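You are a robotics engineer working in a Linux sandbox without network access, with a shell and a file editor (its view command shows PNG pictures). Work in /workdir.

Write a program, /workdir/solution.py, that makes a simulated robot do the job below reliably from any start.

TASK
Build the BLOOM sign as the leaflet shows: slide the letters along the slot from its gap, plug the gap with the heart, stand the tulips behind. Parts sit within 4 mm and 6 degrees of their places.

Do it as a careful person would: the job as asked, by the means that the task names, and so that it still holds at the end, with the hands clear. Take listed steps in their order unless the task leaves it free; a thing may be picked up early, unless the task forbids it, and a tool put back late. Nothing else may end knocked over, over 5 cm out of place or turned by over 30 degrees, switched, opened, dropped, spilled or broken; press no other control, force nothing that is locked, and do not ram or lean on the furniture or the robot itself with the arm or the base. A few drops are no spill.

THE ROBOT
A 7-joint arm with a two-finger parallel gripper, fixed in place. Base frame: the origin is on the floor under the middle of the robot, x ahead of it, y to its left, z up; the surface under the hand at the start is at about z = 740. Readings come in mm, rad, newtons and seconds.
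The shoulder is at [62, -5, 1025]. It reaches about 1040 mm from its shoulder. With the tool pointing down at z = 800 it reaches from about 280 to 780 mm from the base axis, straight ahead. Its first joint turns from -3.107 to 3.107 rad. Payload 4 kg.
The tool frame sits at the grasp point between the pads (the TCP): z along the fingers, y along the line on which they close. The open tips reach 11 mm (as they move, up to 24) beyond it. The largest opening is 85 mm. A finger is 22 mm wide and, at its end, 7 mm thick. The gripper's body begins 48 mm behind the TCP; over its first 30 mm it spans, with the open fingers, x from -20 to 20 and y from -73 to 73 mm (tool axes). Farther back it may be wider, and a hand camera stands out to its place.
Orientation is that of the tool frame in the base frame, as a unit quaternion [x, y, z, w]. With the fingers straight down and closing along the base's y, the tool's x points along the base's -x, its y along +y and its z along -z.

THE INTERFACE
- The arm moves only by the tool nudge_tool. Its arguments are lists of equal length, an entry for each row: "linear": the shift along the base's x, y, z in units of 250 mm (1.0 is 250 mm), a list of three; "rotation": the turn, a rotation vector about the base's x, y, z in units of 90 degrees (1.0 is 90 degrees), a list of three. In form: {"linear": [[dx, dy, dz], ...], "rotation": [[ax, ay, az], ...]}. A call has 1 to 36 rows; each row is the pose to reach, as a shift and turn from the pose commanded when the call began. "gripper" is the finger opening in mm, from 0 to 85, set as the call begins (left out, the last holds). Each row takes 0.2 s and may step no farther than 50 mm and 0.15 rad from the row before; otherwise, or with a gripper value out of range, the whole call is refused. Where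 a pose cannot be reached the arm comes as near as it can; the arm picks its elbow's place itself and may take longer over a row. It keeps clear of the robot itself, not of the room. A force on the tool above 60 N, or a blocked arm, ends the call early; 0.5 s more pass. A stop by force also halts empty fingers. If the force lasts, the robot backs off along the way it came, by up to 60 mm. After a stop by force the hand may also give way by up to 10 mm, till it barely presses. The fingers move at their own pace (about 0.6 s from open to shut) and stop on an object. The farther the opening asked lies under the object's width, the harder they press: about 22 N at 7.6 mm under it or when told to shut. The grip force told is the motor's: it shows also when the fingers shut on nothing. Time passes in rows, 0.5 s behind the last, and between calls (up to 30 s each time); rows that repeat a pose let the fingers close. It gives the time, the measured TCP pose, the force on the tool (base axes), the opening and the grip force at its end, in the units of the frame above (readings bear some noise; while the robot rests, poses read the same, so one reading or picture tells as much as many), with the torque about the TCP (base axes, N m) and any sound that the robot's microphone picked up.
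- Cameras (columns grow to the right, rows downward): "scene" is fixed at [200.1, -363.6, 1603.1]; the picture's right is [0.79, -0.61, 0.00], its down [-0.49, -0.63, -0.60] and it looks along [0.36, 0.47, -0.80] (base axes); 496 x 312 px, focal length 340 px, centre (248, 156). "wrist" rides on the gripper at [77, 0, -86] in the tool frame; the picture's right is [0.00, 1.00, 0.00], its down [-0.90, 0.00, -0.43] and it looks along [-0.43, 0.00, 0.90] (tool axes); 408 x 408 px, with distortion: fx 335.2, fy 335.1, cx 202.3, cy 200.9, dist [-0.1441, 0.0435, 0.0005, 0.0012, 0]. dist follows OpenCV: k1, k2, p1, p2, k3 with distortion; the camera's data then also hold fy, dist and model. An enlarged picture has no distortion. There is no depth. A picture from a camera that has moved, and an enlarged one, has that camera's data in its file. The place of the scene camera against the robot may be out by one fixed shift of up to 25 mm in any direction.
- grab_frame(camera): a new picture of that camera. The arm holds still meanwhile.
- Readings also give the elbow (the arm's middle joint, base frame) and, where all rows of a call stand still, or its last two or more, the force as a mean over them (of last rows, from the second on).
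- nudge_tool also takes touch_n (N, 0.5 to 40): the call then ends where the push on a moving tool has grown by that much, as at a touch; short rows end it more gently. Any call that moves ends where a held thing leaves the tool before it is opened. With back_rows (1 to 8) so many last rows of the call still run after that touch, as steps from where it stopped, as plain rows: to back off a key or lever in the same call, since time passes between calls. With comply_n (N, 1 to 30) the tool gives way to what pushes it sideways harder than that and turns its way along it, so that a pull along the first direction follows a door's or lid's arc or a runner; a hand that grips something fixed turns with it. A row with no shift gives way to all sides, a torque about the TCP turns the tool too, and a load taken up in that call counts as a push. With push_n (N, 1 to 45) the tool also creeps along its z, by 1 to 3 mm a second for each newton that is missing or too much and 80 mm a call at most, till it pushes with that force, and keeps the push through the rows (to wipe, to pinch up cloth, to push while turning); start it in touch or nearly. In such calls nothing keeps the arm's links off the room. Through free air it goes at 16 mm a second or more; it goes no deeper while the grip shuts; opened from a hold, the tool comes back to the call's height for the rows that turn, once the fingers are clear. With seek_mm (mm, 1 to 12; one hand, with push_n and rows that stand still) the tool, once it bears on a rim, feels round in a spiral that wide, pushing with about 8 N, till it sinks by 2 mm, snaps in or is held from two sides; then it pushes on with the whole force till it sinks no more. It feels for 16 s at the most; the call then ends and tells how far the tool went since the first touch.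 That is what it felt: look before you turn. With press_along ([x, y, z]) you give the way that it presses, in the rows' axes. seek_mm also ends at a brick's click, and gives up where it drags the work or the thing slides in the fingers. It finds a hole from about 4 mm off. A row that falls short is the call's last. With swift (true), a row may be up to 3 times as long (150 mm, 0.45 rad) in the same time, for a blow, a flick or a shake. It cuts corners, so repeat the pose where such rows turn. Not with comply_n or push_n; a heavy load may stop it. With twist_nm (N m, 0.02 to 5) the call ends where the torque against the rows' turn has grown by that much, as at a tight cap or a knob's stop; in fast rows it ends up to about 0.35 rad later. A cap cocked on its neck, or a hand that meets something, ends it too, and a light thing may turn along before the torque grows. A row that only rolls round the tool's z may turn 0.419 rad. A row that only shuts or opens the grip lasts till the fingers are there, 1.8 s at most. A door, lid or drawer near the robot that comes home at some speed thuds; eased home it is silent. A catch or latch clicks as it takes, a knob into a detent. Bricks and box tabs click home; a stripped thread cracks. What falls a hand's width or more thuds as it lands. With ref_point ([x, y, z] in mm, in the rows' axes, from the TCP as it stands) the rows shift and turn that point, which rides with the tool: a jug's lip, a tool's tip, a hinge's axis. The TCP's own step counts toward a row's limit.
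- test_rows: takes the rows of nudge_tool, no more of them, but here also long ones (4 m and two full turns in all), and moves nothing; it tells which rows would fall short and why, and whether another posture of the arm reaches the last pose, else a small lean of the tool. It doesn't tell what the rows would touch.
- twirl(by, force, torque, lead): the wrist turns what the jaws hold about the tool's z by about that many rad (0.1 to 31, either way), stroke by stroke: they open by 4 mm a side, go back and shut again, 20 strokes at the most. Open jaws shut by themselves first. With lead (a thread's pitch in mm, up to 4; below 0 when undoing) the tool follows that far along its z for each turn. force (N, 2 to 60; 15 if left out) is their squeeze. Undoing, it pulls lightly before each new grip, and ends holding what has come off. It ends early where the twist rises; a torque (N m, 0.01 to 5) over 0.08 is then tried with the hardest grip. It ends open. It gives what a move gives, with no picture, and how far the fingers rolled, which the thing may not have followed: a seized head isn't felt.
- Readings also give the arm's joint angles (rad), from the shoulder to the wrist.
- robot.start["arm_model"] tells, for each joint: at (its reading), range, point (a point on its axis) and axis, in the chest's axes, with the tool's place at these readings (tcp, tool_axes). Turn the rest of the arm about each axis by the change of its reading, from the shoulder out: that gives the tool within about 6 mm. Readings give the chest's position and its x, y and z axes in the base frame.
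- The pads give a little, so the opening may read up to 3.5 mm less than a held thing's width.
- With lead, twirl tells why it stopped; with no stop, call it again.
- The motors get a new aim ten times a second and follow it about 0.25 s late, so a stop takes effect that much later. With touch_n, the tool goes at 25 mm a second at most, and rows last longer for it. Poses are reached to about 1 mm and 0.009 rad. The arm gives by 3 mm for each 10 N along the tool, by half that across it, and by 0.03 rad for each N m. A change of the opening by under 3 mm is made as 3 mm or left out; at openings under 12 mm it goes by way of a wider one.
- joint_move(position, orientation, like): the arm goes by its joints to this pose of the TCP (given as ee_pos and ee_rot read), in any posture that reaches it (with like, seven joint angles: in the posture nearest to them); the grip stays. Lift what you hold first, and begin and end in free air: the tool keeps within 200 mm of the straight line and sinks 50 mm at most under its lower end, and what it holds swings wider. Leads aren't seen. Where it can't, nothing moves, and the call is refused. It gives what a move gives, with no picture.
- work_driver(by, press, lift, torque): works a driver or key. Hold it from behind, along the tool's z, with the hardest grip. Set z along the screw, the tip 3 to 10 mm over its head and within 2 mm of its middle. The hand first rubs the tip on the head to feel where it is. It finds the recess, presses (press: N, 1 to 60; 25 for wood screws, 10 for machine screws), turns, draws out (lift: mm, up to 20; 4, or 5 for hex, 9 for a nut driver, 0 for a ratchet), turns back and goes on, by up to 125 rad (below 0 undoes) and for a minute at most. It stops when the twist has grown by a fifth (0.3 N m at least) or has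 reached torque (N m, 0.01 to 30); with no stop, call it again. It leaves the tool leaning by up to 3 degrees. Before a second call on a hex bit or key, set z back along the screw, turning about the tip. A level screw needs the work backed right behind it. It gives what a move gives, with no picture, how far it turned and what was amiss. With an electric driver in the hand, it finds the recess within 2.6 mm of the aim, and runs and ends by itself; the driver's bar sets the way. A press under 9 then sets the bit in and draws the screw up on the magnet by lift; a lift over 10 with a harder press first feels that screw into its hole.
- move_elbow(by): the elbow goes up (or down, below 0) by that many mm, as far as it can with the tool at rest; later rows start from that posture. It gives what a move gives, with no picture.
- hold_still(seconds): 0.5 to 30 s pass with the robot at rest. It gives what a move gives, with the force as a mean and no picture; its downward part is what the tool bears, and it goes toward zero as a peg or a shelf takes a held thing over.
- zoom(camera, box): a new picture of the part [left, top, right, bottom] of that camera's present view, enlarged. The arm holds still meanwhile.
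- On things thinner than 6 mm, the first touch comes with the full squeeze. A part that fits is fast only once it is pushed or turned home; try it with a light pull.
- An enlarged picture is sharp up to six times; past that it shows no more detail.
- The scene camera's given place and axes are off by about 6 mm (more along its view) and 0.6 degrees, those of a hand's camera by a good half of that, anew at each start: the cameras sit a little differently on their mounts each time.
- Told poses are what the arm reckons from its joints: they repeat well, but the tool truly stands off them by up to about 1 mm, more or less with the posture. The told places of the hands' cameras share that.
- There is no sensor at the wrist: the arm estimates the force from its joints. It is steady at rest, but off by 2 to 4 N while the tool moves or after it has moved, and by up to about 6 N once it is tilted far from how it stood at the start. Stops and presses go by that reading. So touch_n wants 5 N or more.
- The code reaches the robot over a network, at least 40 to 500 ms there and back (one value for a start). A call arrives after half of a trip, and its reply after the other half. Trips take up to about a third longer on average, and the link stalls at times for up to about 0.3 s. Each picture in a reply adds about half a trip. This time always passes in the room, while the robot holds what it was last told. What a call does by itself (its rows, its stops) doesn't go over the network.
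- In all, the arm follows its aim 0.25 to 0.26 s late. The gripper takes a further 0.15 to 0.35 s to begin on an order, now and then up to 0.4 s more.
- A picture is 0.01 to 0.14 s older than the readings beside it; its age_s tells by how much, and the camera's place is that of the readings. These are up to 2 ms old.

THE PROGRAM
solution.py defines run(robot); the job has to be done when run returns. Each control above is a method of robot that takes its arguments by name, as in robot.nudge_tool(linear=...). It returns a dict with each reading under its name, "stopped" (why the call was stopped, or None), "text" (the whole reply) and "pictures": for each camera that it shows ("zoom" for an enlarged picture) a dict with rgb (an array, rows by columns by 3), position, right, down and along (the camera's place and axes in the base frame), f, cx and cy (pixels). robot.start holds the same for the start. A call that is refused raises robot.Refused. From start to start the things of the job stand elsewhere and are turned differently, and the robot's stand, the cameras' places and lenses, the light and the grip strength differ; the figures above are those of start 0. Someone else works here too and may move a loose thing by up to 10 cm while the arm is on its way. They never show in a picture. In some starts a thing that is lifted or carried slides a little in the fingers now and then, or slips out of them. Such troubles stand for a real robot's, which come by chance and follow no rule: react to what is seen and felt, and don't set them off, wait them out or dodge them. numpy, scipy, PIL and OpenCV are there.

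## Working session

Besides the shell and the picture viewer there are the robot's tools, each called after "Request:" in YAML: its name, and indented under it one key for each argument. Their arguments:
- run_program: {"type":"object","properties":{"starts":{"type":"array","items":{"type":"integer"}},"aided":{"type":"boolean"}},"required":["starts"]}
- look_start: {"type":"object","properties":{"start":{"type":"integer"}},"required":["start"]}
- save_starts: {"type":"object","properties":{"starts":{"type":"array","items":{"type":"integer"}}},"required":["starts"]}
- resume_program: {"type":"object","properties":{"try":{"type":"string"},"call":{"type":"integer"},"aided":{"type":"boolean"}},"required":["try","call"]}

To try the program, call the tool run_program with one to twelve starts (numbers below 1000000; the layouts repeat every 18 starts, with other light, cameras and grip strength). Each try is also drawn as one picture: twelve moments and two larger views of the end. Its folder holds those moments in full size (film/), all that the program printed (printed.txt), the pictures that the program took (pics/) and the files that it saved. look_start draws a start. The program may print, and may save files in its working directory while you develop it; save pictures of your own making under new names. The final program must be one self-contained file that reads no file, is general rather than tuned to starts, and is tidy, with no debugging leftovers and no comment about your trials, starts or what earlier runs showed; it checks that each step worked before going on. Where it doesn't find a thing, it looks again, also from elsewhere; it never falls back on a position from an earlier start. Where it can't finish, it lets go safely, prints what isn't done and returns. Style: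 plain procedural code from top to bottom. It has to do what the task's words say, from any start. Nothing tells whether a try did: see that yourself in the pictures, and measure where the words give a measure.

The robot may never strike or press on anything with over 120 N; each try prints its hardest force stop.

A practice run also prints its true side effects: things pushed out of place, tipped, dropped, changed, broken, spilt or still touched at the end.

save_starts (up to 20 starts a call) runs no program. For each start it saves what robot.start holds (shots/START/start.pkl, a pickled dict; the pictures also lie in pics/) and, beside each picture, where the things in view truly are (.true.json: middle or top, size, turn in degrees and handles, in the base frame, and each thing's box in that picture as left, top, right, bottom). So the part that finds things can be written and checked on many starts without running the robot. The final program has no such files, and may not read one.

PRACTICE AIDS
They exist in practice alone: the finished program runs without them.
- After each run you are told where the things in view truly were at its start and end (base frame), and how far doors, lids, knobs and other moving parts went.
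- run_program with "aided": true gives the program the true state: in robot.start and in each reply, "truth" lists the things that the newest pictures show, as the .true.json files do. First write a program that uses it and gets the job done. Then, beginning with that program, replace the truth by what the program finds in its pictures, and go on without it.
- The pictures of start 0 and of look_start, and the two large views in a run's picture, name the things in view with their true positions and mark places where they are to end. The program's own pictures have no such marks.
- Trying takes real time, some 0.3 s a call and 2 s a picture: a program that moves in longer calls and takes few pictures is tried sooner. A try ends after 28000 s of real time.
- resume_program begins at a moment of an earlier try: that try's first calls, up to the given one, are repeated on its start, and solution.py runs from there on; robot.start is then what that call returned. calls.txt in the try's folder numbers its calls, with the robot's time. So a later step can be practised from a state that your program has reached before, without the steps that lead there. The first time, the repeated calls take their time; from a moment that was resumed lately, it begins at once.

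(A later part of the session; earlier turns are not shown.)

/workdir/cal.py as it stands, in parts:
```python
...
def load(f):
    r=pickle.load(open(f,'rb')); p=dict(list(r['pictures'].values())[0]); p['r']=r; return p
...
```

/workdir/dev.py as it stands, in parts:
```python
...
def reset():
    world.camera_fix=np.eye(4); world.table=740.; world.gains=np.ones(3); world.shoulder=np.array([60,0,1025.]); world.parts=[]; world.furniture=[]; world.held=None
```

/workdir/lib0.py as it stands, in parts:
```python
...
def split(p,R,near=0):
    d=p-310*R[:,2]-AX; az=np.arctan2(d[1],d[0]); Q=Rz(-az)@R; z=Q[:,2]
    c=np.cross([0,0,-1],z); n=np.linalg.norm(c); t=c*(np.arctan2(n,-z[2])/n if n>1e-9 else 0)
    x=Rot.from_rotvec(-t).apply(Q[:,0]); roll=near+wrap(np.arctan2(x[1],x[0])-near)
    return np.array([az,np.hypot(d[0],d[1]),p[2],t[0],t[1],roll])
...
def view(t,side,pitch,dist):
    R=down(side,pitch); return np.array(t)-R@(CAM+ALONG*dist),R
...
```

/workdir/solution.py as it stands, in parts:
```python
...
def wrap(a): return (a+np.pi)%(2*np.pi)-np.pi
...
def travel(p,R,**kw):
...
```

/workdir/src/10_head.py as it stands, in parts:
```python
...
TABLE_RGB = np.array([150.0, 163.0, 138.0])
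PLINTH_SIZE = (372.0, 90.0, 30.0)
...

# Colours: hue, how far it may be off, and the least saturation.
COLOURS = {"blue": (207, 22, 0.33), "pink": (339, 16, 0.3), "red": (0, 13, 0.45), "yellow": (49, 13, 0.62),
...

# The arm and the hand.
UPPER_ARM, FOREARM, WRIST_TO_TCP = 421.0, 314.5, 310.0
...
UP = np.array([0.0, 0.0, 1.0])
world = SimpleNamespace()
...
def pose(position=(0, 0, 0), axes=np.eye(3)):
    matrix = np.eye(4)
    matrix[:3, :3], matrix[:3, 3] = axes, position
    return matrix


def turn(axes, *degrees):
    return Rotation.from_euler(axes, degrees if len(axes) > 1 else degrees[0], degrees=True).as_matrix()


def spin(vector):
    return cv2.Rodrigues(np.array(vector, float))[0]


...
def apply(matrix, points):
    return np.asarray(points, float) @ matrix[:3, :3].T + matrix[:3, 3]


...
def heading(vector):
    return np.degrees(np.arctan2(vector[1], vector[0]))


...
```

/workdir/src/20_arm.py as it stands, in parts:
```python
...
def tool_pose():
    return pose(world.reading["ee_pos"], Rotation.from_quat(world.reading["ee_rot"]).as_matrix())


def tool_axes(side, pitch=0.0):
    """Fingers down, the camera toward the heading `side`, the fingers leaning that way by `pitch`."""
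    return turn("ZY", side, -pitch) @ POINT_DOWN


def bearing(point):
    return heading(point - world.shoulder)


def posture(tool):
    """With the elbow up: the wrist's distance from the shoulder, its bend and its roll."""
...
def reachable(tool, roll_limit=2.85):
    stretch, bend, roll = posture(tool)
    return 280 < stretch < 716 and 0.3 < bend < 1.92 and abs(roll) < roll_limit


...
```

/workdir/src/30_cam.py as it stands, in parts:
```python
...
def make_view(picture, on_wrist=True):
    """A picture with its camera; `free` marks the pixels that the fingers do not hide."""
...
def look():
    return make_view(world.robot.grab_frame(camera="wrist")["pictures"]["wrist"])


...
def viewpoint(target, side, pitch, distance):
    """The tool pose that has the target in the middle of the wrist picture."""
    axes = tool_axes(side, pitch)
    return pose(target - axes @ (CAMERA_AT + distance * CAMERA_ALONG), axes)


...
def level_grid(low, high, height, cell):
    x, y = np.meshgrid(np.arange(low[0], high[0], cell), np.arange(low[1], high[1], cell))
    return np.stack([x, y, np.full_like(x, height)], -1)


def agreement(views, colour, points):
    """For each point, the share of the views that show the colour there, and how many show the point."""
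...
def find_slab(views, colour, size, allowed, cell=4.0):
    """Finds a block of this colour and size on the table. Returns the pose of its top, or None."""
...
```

```bash
cd /workdir && cat src/30_cam.py; cat dev.py t4.py mm.py pk.py
```

```text
# ---------------------------------------------------------------- pictures

def make_view(picture, on_wrist=True):
    """A picture with its camera; `free` marks the pixels that the fingers do not hide."""
    focal = np.array([picture["f"], picture.get("fy", picture["f"])])
    told = pose(picture["position"], np.column_stack([picture["right"], picture["down"], picture["along"]]))
    view = SimpleNamespace(rgb=picture["rgb"], told=told, focal=focal, on_wrist=on_wrist, masks={},
                           centre=np.array([picture["cx"], picture["cy"]]) - 0.5, dist=picture.get("dist"),
                           free=np.ones(picture["rgb"].shape[:2], np.uint8))
    mount_camera(view, world.camera_fix)
    if on_wrist:
        view.tool = tool_pose()
        balls = hand_balls(min(world.reading["gripper_width"], 85))
        balls = balls[balls[:, 2] > -75]
        pixels, depths = project(view, apply(view.tool, balls[:, :3]))
        for pixel, depth, radius in zip(pixels, depths, balls[:, 3]):
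            cv2.circle(view.free, tuple(int(v) for v in pixel), int((radius + 3) * focal[0] / depth), 0, -1)
    return view


def mount_camera(view, fix):
    view.camera = view.told @ fix if view.on_wrist else view.told
    view.eye = view.camera[:3, 3]


def project(view, points):
    """Pixels and depths of points."""
    local = (points - view.eye) @ view.camera[:3, :3]
    depth = local[..., 2]
    flat = np.clip(local[..., :2] / np.maximum(depth, 5)[..., None], -3, 3)
    if view.dist is not None:
        k1, k2, p1, p2 = view.dist[:4]
        squared = (flat ** 2).sum(-1, keepdims=True)
        flat = flat * (1 + k1 * squared + k2 * squared ** 2 + 2 * (flat @ [[p2], [p1]])) + squared * [p2, p1]
    return flat * view.focal + view.centre, depth


def sight_line(view, pixel):
    """The unit direction in which a pixel looks."""
    flat = (np.asarray(pixel, float) - view.centre) / view.focal
    if view.dist is not None:
        flat = cv2.undistortPoints(flat.reshape(1, 1, 2), np.eye(3), np.array(view.dist, float)).ravel()
    return unit(view.camera[:3, :3] @ np.append(flat, 1))


def sample(view, image, points):
    """The image's values where a 2-D array of points shows, and whether it shows there."""
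    pixels, depth = project(view, points)
    pixels = pixels.astype(np.float32)
    shown = (cv2.remap(view.free, pixels, None, cv2.INTER_NEAREST) > 0) & (depth > 5)
    return cv2.remap(image, pixels, None, cv2.INTER_LINEAR), shown


def look():
    return make_view(world.robot.grab_frame(camera="wrist")["pictures"]["wrist"])


def look_closely(wide, points, border=12):
    """An enlarged picture of the part of the present view that holds the points."""
    pixels = project(wide, np.asarray(points))[0]
    size = min(wide.rgb.shape[:2])
    half = int(np.clip(np.ptp(pixels, axis=0).max() / 2 + border, size / 10, size / 2))
    u, v = np.clip((pixels.min(0) + pixels.max(0)) / 2, half, size - half).astype(int).tolist()
    reply = world.robot.zoom(camera="wrist", box=[u - half, v - half, u + half, v + half])
    return make_view(reply["pictures"]["zoom"])


def viewpoint(target, side, pitch, distance):
    """The tool pose that has the target in the middle of the wrist picture."""
    axes = tool_axes(side, pitch)
    return pose(target - axes @ (CAMERA_AT + distance * CAMERA_ALONG), axes)


def colour_mask(view, colour):
    """1 where the picture has this colour, after balancing the light by the table's colour."""
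    if colour not in view.masks:
        balanced = view.rgb.astype(np.float32) * (world.gains if view.on_wrist else 1) / 255
        hue, saturation, value = cv2.split(cv2.cvtColor(balanced.astype(np.float32), cv2.COLOR_RGB2HSV))
        middle, spread, least = COLOURS[colour]
        near = np.abs((hue - middle + 180) % 360 - 180) < spread
        view.masks[colour] = (near & (saturation > least) & (value > 0.07)).astype(np.float32)
    return view.masks[colour]


def level_grid(low, high, height, cell):
    x, y = np.meshgrid(np.arange(low[0], high[0], cell), np.arange(low[1], high[1], cell))
    return np.stack([x, y, np.full_like(x, height)], -1)


def agreement(views, colour, points):
    """For each point, the share of the views that show the colour there, and how many show the point."""
    hits, seen = np.zeros(points.shape[:-1], np.float32), np.zeros(points.shape[:-1], np.float32)
    for view in views:
        values, shown = sample(view, colour_mask(view, colour), points)
        hits += values * shown
        seen += shown
    return hits / np.maximum(seen, 1), seen


def find_slab(views, colour, size, allowed, cell=4.0):
    """Finds a block of this colour and size on the table. Returns the pose of its top, or None."""
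    points = level_grid(world.shoulder - 1000, world.shoulder + 1000, world.table + size[2], cell)
    share = agreement(views, colour, points)[0] * allowed(points)
    reach = int(size[0] / 2 / cell) + 12
    x, y = np.meshgrid(*[np.arange(-reach, reach + 1) * cell] * 2)
    best = 0.45, None
    for yaw in np.radians(np.arange(0, 180, 3)):
        outside = np.maximum(np.abs(x * np.cos(yaw) + y * np.sin(yaw)) - size[0] / 2,
                             np.abs(y * np.cos(yaw) - x * np.sin(yaw)) - size[1] / 2)
        top, around = outside < 0, (outside > 0) & (outside < 25)
        match = cv2.filter2D(share, -1, (top / top.sum() - around / around.sum()).astype(np.float32))
        if match.max() > best[0]:
            best = match.max(), pose(points.reshape(-1, 3)[match.argmax()], spin(yaw * UP))
    slab = best[1]
    if slab is not None and slab[:3, 1] @ (slab[:3, 3] - world.shoulder) < 0:
        slab = slab @ pose(axes=turn("z", 180))
    return slab


def in_work_area(points):
    radius = np.linalg.norm(points[..., :2] - world.shoulder[:2], axis=-1)
    return (radius > 220) & (radius < 890)


import glob,pickle,json,time
exec(''.join(open(f).read() for f in sorted(glob.glob('/workdir/src/*.py'))))
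def reset():
    world.camera_fix=np.eye(4); world.table=740.; world.gains=np.ones(3); world.shoulder=np.array([60,0,1025.]); world.parts=[]; world.furniture=[]; world.held=None
from dev import *
import dev
reset()
for s in range(36):
    d=pickle.load(open(f'shots/{s}/start.pkl','rb')); t=time.time()
    v=make_view(d['pictures']['scene'],False)
    P=find_slab([v],'orange',PLINTH_SIZE,in_work_area)
    print(s,None if P is None else (P[:3,3].round(),heading(P[:3,0]).round()),round(time.time()-t,1),d['arm_model']['point'][0],end=' | ' if s%2==0 else '\n')
import sys,cv2,numpy as np
# mm.py out cols size files...
out,cols,sz=sys.argv[1],int(sys.argv[2]),int(sys.argv[3])
ims=[]
for f in sys.argv[4:]:
    im=cv2.imread(f); s=sz/max(im.shape[:2]); im=cv2.resize(im,None,fx=s,fy=s,interpolation=cv2.INTER_CUBIC if s>1 else cv2.INTER_AREA)
    cv2.putText(im,f.split('/')[-1][:-4],(3,14),0,0.5,(0,0,255),1); ims.append(im)
H=max(i.shape[0] for i in ims);W=max(i.shape[1] for i in ims)
ims=[cv2.copyMakeBorder(i,0,H-i.shape[0],0,W-i.shape[1],0) for i in ims]
while len(ims)%cols: ims.append(np.zeros((H,W,3),np.uint8))
cv2.imwrite(out,np.vstack([np.hstack(ims[i:i+cols]) for i in range(0,len(ims),cols)]))
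import sys,cv2,numpy as np,pickle
out,cols,sz=sys.argv[1],int(sys.argv[2]),int(sys.argv[3])
ims=[]
for f in sys.argv[4:]:
    r=pickle.load(open(f,'rb')); p=list(r['pictures'].values())[0] if 'pictures' in r else r
    im=p['rgb'][:,:,::-1].copy(); s=sz/max(im.shape[:2]); im=cv2.resize(im,None,fx=s,fy=s,interpolation=cv2.INTER_CUBIC if s>1 else cv2.INTER_AREA)
    cv2.putText(im,f.split('/')[-1][:-4],(3,14),0,0.5,(0,0,255),1); ims.append(im)
H=max(i.shape[0] for i in ims);W=max(i.shape[1] for i in ims)
ims=[cv2.copyMakeBorder(i,0,H-i.shape[0],0,W-i.shape[1],0) for i in ims]
while len(ims)%cols: ims.append(np.zeros((H,W,3),np.uint8))
cv2.imwrite(out,np.vstack([np.hstack(ims[i:i+cols]) for i in range(0,len(ims),cols)]))
```

```bash
cd /workdir && cat lib0.py solution.py cal.py; ls runs runs/*|head -150
```

```text
import numpy as np, cv2, pickle
from scipy.spatial.transform import Rotation as Rot
class S: pass
AX=np.array([60.,0,0])
def Rz(a): return Rot.from_euler('z',a).as_matrix()
FLIP=np.diag([1.,-1,-1])
def init(robot):
    S.robot=robot; S.last=robot.start
    S.p=np.array(robot.start['ee_pos'],float); S.R=Rot.from_quat(robot.start['ee_rot']).as_matrix()
def down(side,pitch=0):
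    # side: direction of the tool's +x (camera); pitch>0: fingers lean toward that side
    return Rz(np.radians(side))@Rot.from_euler('y',-pitch,degrees=True).as_matrix()@FLIP
def wrap(a): return (a+np.pi)%(2*np.pi)-np.pi
def split(p,R,near=0):
    d=p-310*R[:,2]-AX; az=np.arctan2(d[1],d[0]); Q=Rz(-az)@R; z=Q[:,2]
    c=np.cross([0,0,-1],z); n=np.linalg.norm(c); t=c*(np.arctan2(n,-z[2])/n if n>1e-9 else 0)
    x=Rot.from_rotvec(-t).apply(Q[:,0]); roll=near+wrap(np.arctan2(x[1],x[0])-near)
    return np.array([az,np.hypot(d[0],d[1]),p[2],t[0],t[1],roll])
def join(v):
    R=Rz(v[0])@Rot.from_rotvec([v[3],v[4],0]).as_matrix()@Rz(v[5])@FLIP
    return AX+[v[1]*np.cos(v[0])+310*R[0,2],v[1]*np.sin(v[0])+310*R[1,2],v[2]], R
def rows(poses,**kw):
    while poses:
        a,poses=poses[:36],poses[36:]
        r=S.robot.nudge_tool(linear=[list((p-S.p)/250) for p,R in a],rotation=[list(Rot.from_matrix(R@S.R.T).as_rotvec()/(np.pi/2)) for p,R in a],**kw)
        S.last=r
        if r['stopped']:
            print('STOP',r['stopped'],r['ee_pos'],r['force']); S.p=np.array(r['ee_pos'],float); S.R=Rot.from_quat(r['ee_rot']).as_matrix(); return r
        S.p,S.R=a[-1]
        if np.linalg.norm(S.p-r['ee_pos'])>8:
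            print('SHORT',S.p,r['text']); S.p=np.array(r['ee_pos'],float); S.R=Rot.from_quat(r['ee_rot']).as_matrix(); return r
    return r
def travel(p,R,**kw):
    p=np.array(p,float)
    a=split(S.p,S.R,S.last['joint angles'][6]); b=split(p,R)
    n=1
    while True:
        P=[join(a+(b-a)*i/n) for i in range(n+1)]
        if all(np.linalg.norm(x[0]-y[0])<45 and Rot.from_matrix(x[1]@y[1].T).magnitude()<0.14 for x,y in zip(P,P[1:])): break
        n+=1
    return rows(P[1:]+P[-1:],**kw)
def goto(p,R=None,step=45,hold=1,**kw):
    p=np.array(p,float); R=S.R if R is None else R
    d=p-S.p; w=Rot.from_matrix(R@S.R.T).as_rotvec()
    n=max(1,int(np.ceil(max(np.linalg.norm(d)/step,np.linalg.norm(w)/0.14))))
    fr=[min(1,(i+1)/n) for i in range(n+hold)]
    return rows([(S.p+d*f,Rot.from_rotvec(w*f).as_matrix()@S.R) for f in fr],**kw)
def save(name,r):
    pickle.dump(r,open(name+'.pkl','wb'))
CAM=np.array([77,0,-86.]); ALONG=np.array([-0.4307,0,0.9025])
def view(t,side,pitch,dist):
    R=down(side,pitch); return np.array(t)-R@(CAM+ALONG*dist),R
def proj(p,X):
    d=X-p['position']; x=d@p['right']/(d@p['along']); y=d@p['down']/(d@p['along'])
    if 'dist' in p:
        k1,k2,p1,p2,_=p['dist']; r=x*x+y*y; s=1+k1*r+k2*r*r
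        x,y=x*s+2*p1*x*y+p2*(r+2*x*x),y*s+p1*(r+2*y*y)+2*p2*x*y
    return np.stack([p['f']*x+p['cx'],p.get('fy',p['f'])*y+p['cy']],-1)
def zoomc(k,cx=202,cy=201):
    h=int(204/k); return S.robot.zoom(camera='wrist',box=[cx-h,cy-h,cx+h,cy+h])
def zscene(X,w):
    u,v=proj(S.robot.start['pictures']['scene'],np.array(X,float)); h=w*312/496
    u=np.clip(u,w,496-w); v=np.clip(v,h,312-h)
    return S.robot.zoom(camera='scene',box=[int(u-w),int(v-h),int(u+w),int(v+h)])

def reach(p,R): return np.linalg.norm(np.array(p)-310*R[:,2]-[60,0,1025])
def fly(p,R,z=1000,**kw):
    if reach(p,R)>708: print('too far',p,reach(p,R)); return None
    if S.p[2]<z-1: goto([S.p[0],S.p[1],z]) if reach([S.p[0],S.p[1],z],S.R)<700 else goto(S.p+[-50,0,z-S.p[2]])
    if reach([p[0],p[1],z],R)<700 and p[2]<z: travel([p[0],p[1],z],R,**kw)
    return travel(p,R,**kw)
import numpy as np, cv2, pickle
from scipy.spatial.transform import Rotation as Rot
class S: pass
AX=np.array([60.,0,0])
def Rz(a): return Rot.from_euler('z',a).as_matrix()
FLIP=np.diag([1.,-1,-1])
def init(robot):
    S.robot=robot; S.last=robot.start
    S.p=np.array(robot.start['ee_pos'],float); S.R=Rot.from_quat(robot.start['ee_rot']).as_matrix()
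def down(side,pitch=0):
    # side: direction of the tool's +x (camera); pitch>0: fingers lean toward that side
    return Rz(np.radians(side))@Rot.from_euler('y',-pitch,degrees=True).as_matrix()@FLIP
def wrap(a): return (a+np.pi)%(2*np.pi)-np.pi
def split(p,R,near=0):
    d=p-310*R[:,2]-AX; az=np.arctan2(d[1],d[0]); Q=Rz(-az)@R; z=Q[:,2]
    c=np.cross([0,0,-1],z); n=np.linalg.norm(c); t=c*(np.arctan2(n,-z[2])/n if n>1e-9 else 0)
    x=Rot.from_rotvec(-t).apply(Q[:,0]); roll=near+wrap(np.arctan2(x[1],x[0])-near)
    return np.array([az,np.hypot(d[0],d[1]),p[2],t[0],t[1],roll])
def join(v):
    R=Rz(v[0])@Rot.from_rotvec([v[3],v[4],0]).as_matrix()@Rz(v[5])@FLIP
    return AX+[v[1]*np.cos(v[0])+310*R[0,2],v[1]*np.sin(v[0])+310*R[1,2],v[2]], R
def rows(poses,**kw):
    while poses:
        a,poses=poses[:36],poses[36:]
        r=S.robot.nudge_tool(linear=[list((p-S.p)/250) for p,R in a],rotation=[list(Rot.from_matrix(R@S.R.T).as_rotvec()/(np.pi/2)) for p,R in a],**kw)
        S.last=r
        if r['stopped']:
            print('STOP',r['stopped'],r['ee_pos'],r['force']); S.p=np.array(r['ee_pos'],float); S.R=Rot.from_quat(r['ee_rot']).as_matrix(); return r
        S.p,S.R=a[-1]
        if np.linalg.norm(S.p-r['ee_pos'])>8:
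            print('SHORT',S.p,r['text']); S.p=np.array(r['ee_pos'],float); S.R=Rot.from_quat(r['ee_rot']).as_matrix(); return r
    return r
def travel(p,R,**kw):
    p=np.array(p,float)
    a=split(S.p,S.R,S.last['joint angles'][6]); b=split(p,R)
    n=1
    while True:
        P=[join(a+(b-a)*i/n) for i in range(n+1)]
        if all(np.linalg.norm(x[0]-y[0])<45 and Rot.from_matrix(x[1]@y[1].T).magnitude()<0.14 for x,y in zip(P,P[1:])): break
        n+=1
    return rows(P[1:]+P[-1:],**kw)
def goto(p,R=None,step=45,hold=1,**kw):
    p=np.array(p,float); R=S.R if R is None else R
    d=p-S.p; w=Rot.from_matrix(R@S.R.T).as_rotvec()
    n=max(1,int(np.ceil(max(np.linalg.norm(d)/step,np.linalg.norm(w)/0.14))))
    fr=[min(1,(i+1)/n) for i in range(n+hold)]
    return rows([(S.p+d*f,Rot.from_rotvec(w*f).as_matrix()@S.R) for f in fr],**kw)
def save(name,r):
    pickle.dump(r,open(name+'.pkl','wb'))
CAM=np.array([77,0,-86.]); ALONG=np.array([-0.4307,0,0.9025])
def view(t,side,pitch,dist):
    R=down(side,pitch); return np.array(t)-R@(CAM+ALONG*dist),R
def proj(p,X):
    d=X-p['position']; x=d@p['right']/(d@p['along']); y=d@p['down']/(d@p['along'])
    if 'dist' in p:
        k1,k2,p1,p2,_=p['dist']; r=x*x+y*y; s=1+k1*r+k2*r*r
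        x,y=x*s+2*p1*x*y+p2*(r+2*x*x),y*s+p1*(r+2*y*y)+2*p2*x*y
    return np.stack([p['f']*x+p['cx'],p.get('fy',p['f'])*y+p['cy']],-1)
def zoomc(k,cx=202,cy=201):
    h=int(204/k); return S.robot.zoom(camera='wrist',box=[cx-h,cy-h,cx+h,cy+h])
def zscene(X,w):
    u,v=proj(S.robot.start['pictures']['scene'],np.array(X,float)); h=w*312/496
    u=np.clip(u,w,496-w); v=np.clip(v,h,312-h)
    return S.robot.zoom(camera='scene',box=[int(u-w),int(v-h),int(u+w),int(v+h)])

def reach(p,R): return np.linalg.norm(np.array(p)-310*R[:,2]-[60,0,1025])
def fly(p,R,z=1000,**kw):
    if reach(p,R)>708: print('too far',p,reach(p,R)); return None
    if S.p[2]<z-1: goto([S.p[0],S.p[1],z]) if reach([S.p[0],S.p[1],z],S.R)<700 else goto(S.p+[-50,0,z-S.p[2]])
    if reach([p[0],p[1],z],R)<700 and p[2]<z: travel([p[0],p[1],z],R,**kw)
    return travel(p,R,**kw)
def st(tag):
    r=S.last; print('  ',tag,r['stopped'],'err',np.round(np.array(r['ee_pos'])-S.p,1),'pos',r['ee_pos'],'F',r['force'],'T',r['ft_torque'],'w',r['gripper_width'],r['grasp_force'],[l for l in r['text'].split('\n') if not any(l.startswith(k) for k in ('time','ee_','force','ft_','grip','grasp','joint','elbow','chest','mean'))])
def tr(name):
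    r=S.robot.grab_frame(camera='wrist'); S.n+=1; save('w%02d_%s'%(S.n,name.split()[-1]),r)
    o=[t for t in r['truth'] if name in t['name']]
    print('   truth',[(t['centre'],t['yaw'],t['tilt']) for t in o]); return o
def run(robot):
    init(robot); S.n=0
    P=np.array([590,-60,770.]); pyaw=-90; A=Rz(np.radians(pyaw))
    W=lambda x,y,z: P+A@[x,y,z]
    T=robot.start['truth']
    for k,t in enumerate([T[0],T[1],T[2],T[3],T[4],T[5]]):
        c=np.array(t['centre']); c[2]=740; az=np.degrees(np.arctan2(c[1],c[0]-60)); print(t['name'])
        h=48 if k==5 else 58
        flip=0 if abs((t['yaw']-az+180)%360-180)<90 else 180
        off=-8 if k==1 else 0
        g=c+Rz(np.radians(t['yaw']))@[off,0,h]
        R=down(t['yaw']+flip)
        if reach(g,R)>725: print('far',reach(g,R))
        travel(S.p*[1,1,0]+[0,0,930],S.R)
        travel(g+[0,0,110],R,gripper=38); tr(t['name'])
        goto(g,step=25); st('down')
        goto(g,gripper=0,hold=0); st('shut')
        goto(g+[0,0,110]); st('lift'); tr(t['name'])
        R=down(pyaw+flip)
        q=W(140+off,-18,h+15); travel(q+[0,0,60],R); goto(q); st('over'); tr(t['name'])
        goto(q+[0,0,-10]); goto(q+[0,0,-45],touch_n=6,step=10); st('in'); tr(t['name'])
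        goto(S.p,hold=3); st('rest')
        goto(S.p+[0,0,1.5],gripper=26,hold=3); st('open'); tr(t['name'])
        if k<5:
            goto(S.p,gripper=0,hold=0); st('shut')
            z=S.p[2]-770
            e=-144+56*k+off
            for x in np.arange(120+off,e+10,-60):
                goto(W(x,-18,z),step=10); st('slide')
            goto(W(e+10,-18,z),step=10); st('slide')
            goto(W(e-6,-18,z),touch_n=8,step=4); st('end'); tr(t['name'])
            goto(S.p,gripper=30,hold=3); st('open')
        goto(S.p+[0,0,80]); tr(t['name'])
    for t,x in zip([T[6],T[7],T[8]],[-112,0,112]):
        print(t['name'])
        c=np.array(t['centre']); az=np.degrees(np.arctan2(c[1],c[0]-60))
        R=down(-120,-25); g=c+[0,0,52]-8*R[:,2]
        travel(S.p*[1,1,0]+[0,0,960],S.R)
        travel(g+[0,0,90],R,gripper=50); tr(t['name'])
        goto(g,step=25); st('down'); tr(t['name'])
        goto(g,gripper=0,hold=0); st('shut'); tr(t['name'])
        goto(g+[0,0,40],step=10); st('lift'); o=tr(t['name'])
        save('z_'+t['name'][:3],zoomc(2))
        q=W(x,24,0)+[0,0,72+8]+S.p-o[0]['centre']
        goto(q); st('over'); tr(t['name'])
        save('zz_'+t['name'][:3],zoomc(2))
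        goto(q+[0,0,-40],touch_n=5,step=10); st('in'); tr(t['name'])
        goto(S.p,gripper=50,hold=3); st('open'); goto(S.p+[0,0,80]);  tr(t['name'])
import pickle,cv2,numpy as np,glob
from scipy.spatial.transform import Rotation as Rot
from scipy.optimize import least_squares
from scipy import ndimage as ni
from lib0 import proj
R0='runs/005_start7/'
def load(f):
    r=pickle.load(open(f,'rb')); p=dict(list(r['pictures'].values())[0]); p['r']=r; return p
def ray(p,uv):
    q=np.array([[(uv[0]-p['cx'])/p['f'],(uv[1]-p['cy'])/p.get('fy',p['f'])]])
    if 'dist' in p: q=cv2.undistortPoints(q[None],np.eye(3),np.array(p['dist'],float))[0]
    return np.array([q[0,0],q[0,1],1])
def hole(p,c):
    X,Y=np.meshgrid(np.arange(-14,14,.1),np.arange(-14,14,.1)); W=np.stack([c[0]+X,c[1]+Y,c[2]+0*X],-1)
    uv=proj(p,W).astype('f4')
    if uv.min()<0 or uv.max()>407: return None
    im=cv2.remap(p['rgb'],uv[...,0],uv[...,1],cv2.INTER_CUBIC)[...,0].astype(float)
    m=im<0.6*np.median(im); n,lab,st,ce=cv2.connectedComponentsWithStats(m.astype('u1'))
    if n!=2: return None
    d=2*np.sqrt(st[1,4]/np.pi)*.1
    if not 7.5<d<9.5: return None
    return proj(p,np.array([c[0]-14+ce[1,0]*.1,c[1]-14+ce[1,1]*.1,c[2]])),d
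def fix(p,x):
    A=np.stack([p['right'],p['down'],p['along']],1); q=dict(p); q['position']=p['position']+A@x[:3]
    B=A@Rot.from_rotvec(x[3:6]/300).as_matrix(); q['right'],q['down'],q['along']=B.T; return q
if __name__=='__main__':
  for pre in [['cal','cbl'],['calz','cblz'],['cal'],['cbl']]:
    obs=[]
    for n in pre:
      for j in range(6):
        p=load(R0+f'{n}{j}.pkl')
        if j==0: print(n,p['f'],p['cx'],p['cy'],p['r'].keys() if n=='calz' else '')
        for k in (-1,0,1):
            h=hole(p,[614,40-112*k,770])
            if h: obs.append((p,k,h[0],n+str(j),h[1]))
    def res(x):
        o=[]
        for p,k,uv,_,_ in obs:
            X=x[6:9]+k*x[10]*np.array([np.cos(x[9]),np.sin(x[9]),0])
            o+=list((proj(fix(p,x),X)-uv)*np.linalg.norm(X-p['position'])/p['f'])
        return np.r_[o,x[:3]/3*.1,x[3:6]/1.5*.1]
    s=least_squares(res,np.r_[np.zeros(6),614,40,770,-np.pi/2,112]); print(pre,len(obs),s.x.round(3),'rms',s.fun[:-6].std().round(3),'d',np.mean([o[4] for o in obs]))
    if pre[0]=='calz': np.save('x7.npy',s.x)
    if len(pre)==2:
      for o,r in zip(obs,s.fun[:-6].reshape(-1,2)): print(o[3],o[1],r.round(2),end='; ')
      print()
runs:
002_start1
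003_start10
004_start16
005_start7
006_start10

runs/002_start1:
pics

runs/003_start10:
a1.pkl
b0.pkl
b1.pkl
b2.pkl
bz0.pkl
bz1.pkl
bz2.pkl
calls.txt
film
film.png
pics
printed.txt
solution.py
z0.pkl
z1.pkl
z2.pkl
z3.pkl
z4.pkl
zs.pkl

runs/004_start16:
b0_0.pkl
b0_180.pkl
b0_270.pkl
b0_90.pkl
block5_180.pkl
block5_90.pkl
calls.txt
film
film.png
fing0.pkl
fing1.pkl
fing2.pkl
fing3.pkl
fing4.pkl
fing5.pkl
hand0.pkl
hand1.pkl
hand2.pkl
hand3.pkl
hand4.pkl
hand5.pkl
l1_0.pkl
l1_180.pkl
l1_270.pkl
l1_90.pkl
m4_0.pkl
m4_180.pkl
m4_270.pkl
o2_180.pkl
o2_90.pkl
o3_180.pkl
o3_270.pkl
o3_90.pkl
pics
printed.txt
solution.py

runs/005_start7:
b_123.pkl
cal0.pkl
cal1.pkl
cal2.pkl
cal3.pkl
cal4.pkl
cal5.pkl
calls.txt
calz0.pkl
calz1.pkl
calz2.pkl
calz3.pkl
calz4.pkl
calz5.pkl
cbl0.pkl
cbl1.pkl
cbl2.pkl
cbl3.pkl
cbl4.pkl
cbl5.pkl
cblz0.pkl
cblz1.pkl
cblz2.pkl
cblz3.pkl
cblz4.pkl
cblz5.pkl
film
film.png
fing0.pkl
fing1.pkl
fing2.pkl
fing3.pkl
fing4.pkl
fing5.pkl
hand0.pkl
hand1.pkl
hand2.pkl
hand3.pkl
hand4.pkl
hand5.pkl
heart_-3.pkl
heart_177.pkl
heart_87.pkl
l_171.pkl
m_183.pkl
o_180.pkl
pics
printed.txt
pur0.pkl
pur1.pkl
red0.pkl
red1.pkl
solution.py

runs/006_start10:
calls.txt
film
film.png
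pics
printed.txt
solution.py
w01_b.pkl
w02_b.pkl
w03_b.pkl
w04_b.pkl
w05_b.pkl
w06_b.pkl
w07_b.pkl
w08_l.pkl
w09_l.pkl
w10_l.pkl
w11_l.pkl
w12_l.pkl
w13_l.pkl
w14_l.pkl
w15_o.pkl
w16_o.pkl
w17_o.pkl
w18_o.pkl
w19_o.pkl
```

```bash
cd /workdir && python mm.py v/a.png 3 620 $(for s in 0 3 7 9 11 19; do ls shots/$s/pics/*scene.png | head -1; done); cat shots/0/pics/*scene*.true.json | head -c 3000
```

```text
{"time_s": 0.0, "things": [{"name": "sign letter b", "centre": [618.0, -272.0, 782.0], "size": [56.0, 24.0, 84.0], "yaw": -118.0, "tilt": 0, "foot_top_z": [740.0, 824.0], "box": [344, 228, 365, 262]}, {"name": "sign letter l", "centre": [533.0, -235.0, 782.0], "size": [56.0, 24.0, 84.0], "yaw": 83.0, "tilt": 0, "foot_top_z": [740.0, 824.0], "box": [308, 242, 333, 270]}, {"name": "sign letter o", "centre": [549.0, 403.0, 781.0], "size": [56.0, 24.0, 83.0], "yaw": 142.0, "tilt": 0, "foot_top_z": [740.0, 823.0], "box": [181, 93, 200, 115]}, {"name": "sign letter o", "centre": [436.0, 275.0, 781.0], "size": [56.0, 24.0, 83.0], "yaw": -98.0, "tilt": 0, "foot_top_z": [740.0, 823.0], "box": [174, 131, 189, 159]}, {"name": "sign letter m", "centre": [688.0, -226.0, 782.0], "size": [56.0, 24.0, 84.0], "yaw": -96.0, "tilt": 0, "foot_top_z": [740.0, 824.0], "box": [347, 200, 374, 232]}, {"name": "heart block", "centre": [795.0, 19.0, 771.0], "size": [62.0, 24.0, 62.0], "yaw": 23.0, "tilt": 0, "foot_top_z": [740.0, 801.0], "box": [314, 131, 329, 156]}, {"name": "red wooden tulip", "centre": [708.0, -82.0, 751.0], "size": [32.0, 32.0, 144.0], "yaw": 91.0, "tilt": 84, "foot_top_z": [727.0, 775.0], "box": [309, 165, 344, 195]}, {"name": "yellow wooden tulip", "centre": [720.0, 168.0, 751.0], "size": [32.0, 32.0, 144.0], "yaw": -90.0, "tilt": 84, "foot_top_z": [727.0, 775.0], "box":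 [254, 120, 290, 141]}, {"name": "purple wooden tulip", "centre": [711.0, 52.0, 818.0], "size": [32.0, 32.0, 144.0], "yaw": -90.0, "tilt": 2, "foot_top_z": [745.0, 891.0], "box": [293, 119, 306, 150]}, {"name": "slotted sign plinth", "centre": [590.0, 40.0, 755.0], "size": [372.0, 90.0, 30.0], "yaw": -90.0, "tilt": 0, "foot_top_z": [740.0, 770.0], "box": [219, 126, 323, 229]}]}
```

View /workdir/v/a.png

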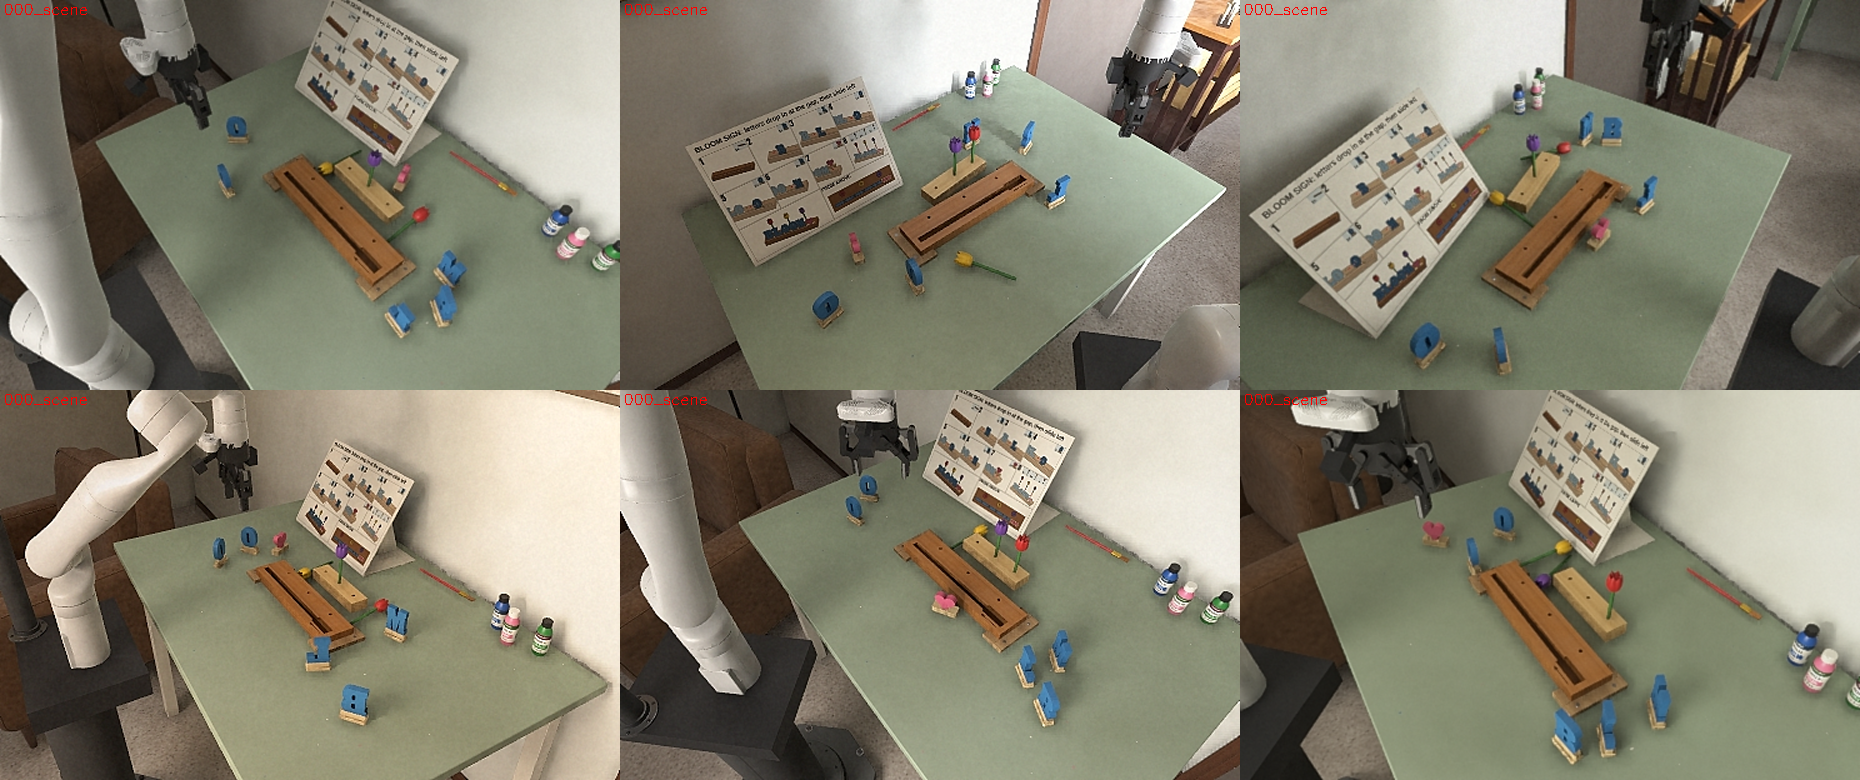

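```bash
cd /workdir && df -h . | tail -1; ls runs/006_start10/pics | head -12; cat runs/006_start10/pics/$(ls runs/006_start10/pics | grep json | sed -n 4p) | head -c 900; echo; head -12 runs/006_start10/calls.txt | cut -c1-200; du -sh runs/*; python - <<'E'
import pickle
for s in (0,3,7,12):
    d=pickle.load(open(f'/workdir/shots/{s}/start.pkl','rb')); print(d['ee_pos'],d['ee_rot'],d['joint angles'],list(d.keys()))
print(d['arm_model'])
E
```

```text
/dev/vda        252G  1.6G   80G   2% /
000_scene.json
000_scene.png
000_wrist.json
000_wrist.png
004_wrist.json
004_wrist.png
009_wrist.json
009_wrist.png
013_wrist.json
013_wrist.png
016_wrist.json
016_wrist.png
{"position": [666.9, -474.0, 957.2], "right": [0.1649, -0.9863, 0.0078], "down": [-0.8933, -0.146, 0.425], "along": [-0.4181, -0.0771, -0.9051], "f": 335.2, "cx": 202.3, "cy": 200.9, "fy": 335.1, "dist": [-0.1441, 0.0435, 0.0005, 0.0012, 0], "model": "radial", "age_s": 0.102}
1 1.4 s nudge_tool
2 7.2 s nudge_tool
3 7.4 s grab_frame
4 9.4 s nudge_tool
5 10.9 s nudge_tool
6 12.6 s nudge_tool
7 12.8 s grab_frame
8 16.6 s nudge_tool
9 17.9 s nudge_tool
10 18.1 s grab_frame
11 19.2 s nudge_tool
12 21.4 s nudge_tool
512K	runs/002_start1
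14M	runs/003_start10
26M	runs/004_start16
37M	runs/005_start7
55M	runs/006_start10
[400.7, 268.1, 1026.0] [0.0, 1.0, 0.0, 0.0] [0.464, 0.335, -0.279, 1.531, 0.094, 1.288, 2.388] ['stopped', 'text', 'time_s', 'ee_pos', 'ee_rot', 'force', 'ft_torque', 'gripper_width', 'grasp_force', 'joint angles', 'elbow', 'chest position', 'chest axes', 'pictures', 'arm_model']
[126.2, -442.3, 1045.9] [0.001, 1.0, 0.0, 0.0] [-1.41, 0.339, 0.021, 1.445, -0.007, 1.358, -1.71] ['stopped', 'text', 'time_s', 'ee_pos', 'ee_rot', 'force', 'ft_torque', 'gripper_width', 'grasp_force', 'joint angles', 'elbow', 'chest position', 'chest axes', 'pictures', 'arm_model']
[480.8, -99.2, 1106.0] [-0.001, 1.0, 0.0, 0.001] [0.134, 0.297, 0.527, 1.344, -0.147, 1.539, -2.763] ['stopped', 'text', 'time_s', 'ee_pos', 'ee_rot', 'force', 'ft_torque', 'gripper_width', 'grasp_force', 'joint angles', 'elbow', 'chest position', 'chest axes', 'pictures', 'arm_model']
[506.1, 65.5, 1026.7] [-0.001, 1.0, -0.001, 0.0] [-0.522, 0.609, -1.162, 1.452, 0.559, 1.443, 2.499] ['stopped', 'text', 'time_s', 'ee_pos', 'ee_rot', 'force', 'ft_torque', 'gripper_width', 'grasp_force', 'joint angles', 'elbow', 'chest position', 'chest axes', 'pictures', 'arm_model']
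{'at': [-0.52203, 0.60825, -1.16204, 1.45211, 0.55833, 1.44286, 2.49984], 'range': [[-3.05433, 3.05433], [-2.19911, 2.19911], [-3.05433, 3.05433], [0.03491, 2.53073], [-3.05433, 3.05433], [-2.04204, 2.04204], [-3.05433, 3.05433]], 'point': [[60.0, 0.0, -128.4], [57.3, -4.7, 0.0], [158.3, -70.1, 172.6], [259.7, -125.5, 348.6], [422.2, 3.0, 325.2], [506.2, 66.1, 311.6], [506.1, 66.0, 144.2]], 'axis': [[0.0, 0.0, 1.0], [0.4987, 0.8668, 0.0], [-0.4953, 0.285, -0.8206], [-0.4545, 0.72, 0.5244], [-0.7937, -0.5945, 0.1284], [-0.5996, 0.8003, -0.0012], [-0.0001, 0.0014, 1.0]], 'slides': [False, False, False, False, False, False, False], 'tcp': [506.1, 65.8, 2.1], 'tool_axes': [[-1.0, -0.0014, -0.0001], [-0.0014, 1.0, -0.0014], [0.0001, -0.0014, -1.0]]}
```

```bash
cd /workdir && python - <<'E'
import re
s=open('src/30_cam.py').read()
s=s.replace('''on_wrist=on_wrist, masks={},
''','''on_wrist=on_wrist, masks={},
''')
old=s[s.index('def colour_mask'):s.index('def level_grid')]
new='''def balance_light(views):
    """Sets the colour gains by the table, which fills most of the middle of these pictures."""
    middles = [view.rgb[np.ix_(*[np.arange(size // 4, size * 3 // 4) for size in view.free.shape])] for view in views]
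    world.gains = TABLE_RGB / np.median(np.vstack([middle.reshape(-1, 3) for middle in middles]), axis=0)


def colour_mask(view, colour):
    """1 where the picture has this colour."""
    if colour not in view.masks:
        balanced = (view.rgb * world.gains / 255).astype(np.float32)
        hue, saturation, value = cv2.split(cv2.cvtColor(balanced, cv2.COLOR_RGB2HSV))
        middle, spread, least, most = COLOURS[colour]
        near = np.abs((hue - middle + 180) % 360 - 180) <= spread
        view.masks[colour] = (near & (saturation >= least) & (saturation <= most) & (value > 0.07)).astype(np.float32)
    return view.masks[colour]


'''
s=s.replace(old,new)
old=s[s.index('def find_slab'):s.index('def in_work_area')]
new='''def find_slab(views, colour, size, allowed, cell=4.0):
    """Finds a block of this colour and size on the table. Returns the pose of its top, or None."""
    points = level_grid(world.shoulder - 1000, world.shoulder + 1000, world.table + size[2], cell)
    share, ground = agreement(views, colour, points)[0] * allowed(points), agreement(views, "table", points)[0]
    reach = int(size[0] / 2 / cell) + 20
    x, y = np.meshgrid(*[np.arange(-reach, reach + 1) * cell] * 2)
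    best = 0.3, None
    for yaw in np.radians(np.arange(0, 180, 3)):
        outside = np.maximum(np.abs(x * np.cos(yaw) + y * np.sin(yaw)) - size[0] / 2,
                             np.abs(y * np.cos(yaw) - x * np.sin(yaw)) - size[1] / 2)
        top, rim, around = [(inside / inside.sum()).astype(np.float32)
                            for inside in (outside < 0, np.abs(outside - 12) < 12, np.abs(outside - 45) < 20)]
        match = cv2.filter2D(share, -1, top - rim) * np.minimum(cv2.filter2D(ground, -1, around) / 0.4, 1)
        if match.max() > best[0]:
            best = match.max(), pose(points.reshape(-1, 3)[match.argmax()], spin(yaw * UP))
    slab = best[1]
    if slab is not None and slab[:3, 1] @ (slab[:3, 3] - world.shoulder) < 0:
        slab = slab @ pose(axes=turn("z", 180))
    return slab


'''
s=s.replace(old,new)
open('src/30_cam.py','w').write(s)
s=open('src/10_head.py').read()
old=s[s.index('# Colours'):s.index('# The arm and the hand')]
new='''# Colours: hue, how far it may be off, least and most saturation.
COLOURS = {"blue": (207, 22, 0.33, 1), "pink": (339, 16, 0.3, 1), "red": (0, 13, 0.45, 1),
           "yellow": (49, 13, 0.62, 1), "purple": (273, 25, 0.25, 1), "green": (115, 28, 0.34, 1),
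           "orange": (25, 13, 0.48, 1), "pale": (40, 14, 0.25, 0.62), "table": (100, 40, 0.07, 0.3),
           "paper": (30, 40, 0, 0.2)}

'''
s=s.replace(old,new)
open('src/10_head.py','w').write(s)
E
cat > t4.py <<'E'
from dev import *
reset()
for s in range(36):
    d=pickle.load(open(f'shots/{s}/start.pkl','rb')); t=time.time()
    T=[x for x in json.load(open(glob.glob(f'shots/{s}/pics/*scene.true.json')[0]))['things'] if 'plinth' in x['name']][0]
    v=make_view(d['pictures']['scene'],False); balance_light([v])
    P=find_slab([v],'orange',PLINTH_SIZE,in_work_area)
    print(s,None if P is None else ((P[:3,3]-T['centre'])[:2].round(),(heading(P[:3,0])-T['yaw']).round()),world.gains.round(2),round(time.time()-t,1),end=' | ' if s%2==0 else '\n')
E
python t4.py
```

```text
0 (array([-6.,  4.]), np.float64(-0.0)) [1.39 1.5  1.53] 1.8 | 1 (array([9., 7.]), np.float64(3.0)) [1.18 1.21 1.22] 1.3Traceback (most recent call last):
  File "/workdir/t4.py", line 5, in <module>
    T=[x for x in json.load(open(glob.glob(f'shots/{s}/pics/*scene.true.json')[0]))['things'] if 'plinth' in x['name']][0]
      ~~~~~~~~~~~~~~~~~~~~~~~~~~~~~~~~~~~~~~~~~~~~~~~~~~~~~~~~~~~~~~~~~~~~~~~~~~~~~~~~~~~~~~~~~~~~~~~~~~~~~~~~~~~~~~~~~^^^
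IndexError: list index out of range
```

```bash
cd /workdir && cat > t4.py <<'E'
from dev import *
reset()
for s in range(36):
    d=pickle.load(open(f'shots/{s}/start.pkl','rb')); t=time.time()
    T=[x for f in glob.glob(f'shots/{s%18}/pics/*.true.json')+glob.glob(f'shots/{s%18+18}/pics/*.true.json') for x in json.load(open(f))['things'] if 'plinth' in x['name']]
    T=T[0] if T else dict(centre=[0,0,0],yaw=0)
    v=make_view(d['pictures']['scene'],False); balance_light([v])
    P=find_slab([v],'orange',PLINTH_SIZE,in_work_area)
    print(s,None if P is None else ((P[:3,3]-T['centre'])[:2].round().tolist(),round(heading(P[:3,0])-T['yaw'])),world.gains.round(2),round(time.time()-t,1),end=' | ' if s%2==0 else '\n')
E
python t4.py
```

```text
0 ([-6.0, 4.0], 0) [1.39 1.5  1.53] 2.0 | 1 ([9.0, 7.0], 3) [1.18 1.21 1.22] 2.0
2 ([-2.0, -32.0], 0) [1.24 1.33 1.41] 2.0 | 3 ([-18.0, 24.0], -3) [1.22 1.34 1.34] 2.0
4 ([18.0, 4.0], 0) [1.06 1.16 1.24] 2.0 | 5 ([600.0, 140.0], -90) [1.05 1.14 1.18] 2.0
6 ([24.0, 3.0], -3) [1.35 1.46 1.59] 1.7 | 7 ([-2.0, 12.0], 0) [1.2  1.3  1.34] 1.4
8 ([10.0, -24.0], 0) [1.01 1.11 1.11] 1.5 | 9 ([-14.0, -4.0], 0) [1.1  1.24 1.33] 1.8
10 ([588.0, -92.0], -90) [1.23 1.38 1.3 ] 1.8 | 11 ([5.0, -8.0], -3) [1.21 1.33 1.37] 1.5
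12 ([14.0, 2.0], 0) [1.55 1.7  1.75] 1.5 | 13 ([14.0, -12.0], 0) [1.14 1.23 1.29] 1.4
14 ([-2.0, -24.0], 0) [0.95 1.06 1.1 ] 1.5 | 15 ([592.0, -88.0], -90) [1.09 1.2  1.3 ] 2.0
16 ([596.0, 124.0], -90) [1.02 1.15 1.28] 2.0 | 17 ([6.0, 4.0], 0) [0.91 0.93 0.92] 1.9
18 ([2.0, 4.0], 0) [0.97 1.16 1.24] 2.0 | 19 ([1.0, 15.0], -3) [1.22 1.35 1.45] 2.0
20 ([2.0, 4.0], 0) [1.65 1.85 1.84] 1.7 | 21 ([-6.0, 12.0], 3) [1.01 1.1  1.08] 1.8
22 ([-18.0, 8.0], 0) [1.01 1.09 1.08] 1.7 | 23 ([580.0, 144.0], -90) [1.06 1.25 1.35] 1.3
24 ([-20.0, -1.0], 0) [0.99 1.09 1.2 ] 1.3 | 25 ([2.0, -24.0], 0) [1.08 1.29 1.41] 1.3
26 ([6.0, 4.0], 0) [1.11 1.25 1.27] 1.3 | 27 ([6.0, -8.0], 0) [1.15 1.21 1.23] 1.3
28 ([592.0, -64.0], -90) [0.9  0.94 0.95] 1.3 | 29 ([-7.0, -4.0], 3) [1.01 1.02 0.95] 1.3
30 ([-2.0, -10.0], 0) [1.01 1.09 1.11] 1.3 | 31 ([2.0, -4.0], 0) [0.93 1.06 1.11] 1.3
32 ([18.0, 20.0], 0) [1.4 1.6 1.7] 1.3 | 33 ([580.0, -72.0], -90) [0.99 1.1  1.18] 1.3
34 ([600.0, 112.0], -90) [1.1  1.15 1.19] 1.3 | 35 ([-14.0, 12.0], 3) [0.94 1.07 1.22] 1.3
```

```bash
cd /workdir && cat > src/50_survey.py <<'E'
# ---------------------------------------------------------------- finding things

def on_table(azimuth, radius, height=0.0):
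    return np.append(world.shoulder[:2] + radius * turn("z", azimuth)[:2, 0], world.table + height)


def survey_pictures(azimuth):
    """Two arcs of pictures from high above the table."""
    views = []
    stops = [(450, offset, 33) for offset in (48, 24, 0, -24, -48)]
    stops += [(640, offset, 35) for offset in (-45, -27, -9, 9, 27, 45)]
    if wrap(np.radians(bearing(tool_pose()[:3, 3]) - azimuth)) < 0:
        stops = [(radius, -offset, pitch) for radius, offset, pitch in stops]
    for radius, offset, pitch in stops:
        axes = tool_axes(azimuth + offset, pitch)
        travel(pose(on_table(azimuth + offset, radius, 410) - axes @ CAMERA_AT, axes), 85)
        views.append(look())
    return views


E
cat > logtail.py <<'E'


# ---- development logging
import pickle as _pk, time as _tm, traceback as _tb
class _Log:
    def __init__(s, robot):
        s._r = robot; s.start = robot.start; s.Refused = robot.Refused; s.log = []; s._keep('start', {}, robot.start)
    def _keep(s, name, kw, r):
        q = dict(r); q['call'] = name; q['kw'] = kw; q['tag'] = getattr(world, 'tag', '')
        q['pictures'] = {k: dict(p, rgb=cv2.imencode('.png', p['rgb'])[1]) for k, p in r.get('pictures', {}).items()}
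        s.log.append(q)
    def __getattr__(s, name):
        f = getattr(s._r, name)
        def call(**kw):
            r = f(**kw); s._keep(name, kw, r)
            if r.get('stopped') or 'out of reach' in r.get('text', ''):
                print('   [%d]' % (len(s.log) - 1), name, r.get('stopped') or 'SHORT', r['ee_pos'], r['force'])
            return r
        return call
_run = run
def run(robot):
    log = _Log(robot); t = _tm.time(); c = _tm.process_time()
    try:
        _run(log)
    except Exception:
        print(_tb.format_exc())
    print('calls', len(log.log), 'pictures', sum(bool(q['pictures']) for q in log.log), 'robot s', log.log[-1]['time_s'], 'real s', round(_tm.time() - t), 'cpu s', round(_tm.process_time() - c))
    _pk.dump(log.log, open('log.pkl', 'wb'))
E
cat > rec1.py <<'E'
def run(robot):
    world.robot, world.reading = robot, robot.start
    world.camera_fix=np.eye(4); world.table=740.; world.shoulder=np.array([60,0,1025.]); world.parts=[]; world.furniture=[]; world.held=None
    scene=make_view(robot.start['pictures']['scene'],False); balance_light([scene])
    P=find_slab([scene],'orange',PLINTH_SIZE,in_work_area)
    world.furniture=[box(P,(0,100,45),(1100,600,150)),box(P,(-290,290,120),(600,200,300))]
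    world.reading=robot.move_elbow(by=300); print(world.reading['joint angles'],world.reading['text'][-200:])
    world.tag='survey'
    V=survey_pictures(bearing(P[:3,3])); print(world.reading['joint angles'])
    balance_light(V)
    P=find_slab(V,'orange',PLINTH_SIZE,in_work_area); print(P[:3,3],heading(P[:3,0]))
    world.furniture=[box(P,(0,100,45),(1100,600,150)),box(P,(-290,290,120),(600,200,300))]
    world.tag='cal'
    az=bearing(P[:3,3]); h=apply(P,HOLES)
    for k,side,pitch,dist in [(2,150,0,245),(2,50,0,245),(2,-50,0,245),(2,-150,0,245),(1,-140,15,330),(1,-80,-15,350),(1,0,25,300),(1,0,-10,350),(1,80,-15,350),(1,140,15,330)]:
        g=viewpoint(h[k],az+side,pitch,dist)
        if not reachable(g): print('unreach',k,side,pitch,posture(g)); continue
        try: travel(g,85)
        except Setback as e: print(e,k,side); continue
        look(); print(np.round(posture(g),2),world.reading['joint angles'],(tool_pose()-g)[:3,3].round(1))
E
cat src/*.py rec1.py logtail.py > solution.py
```

```text
(no output)
```

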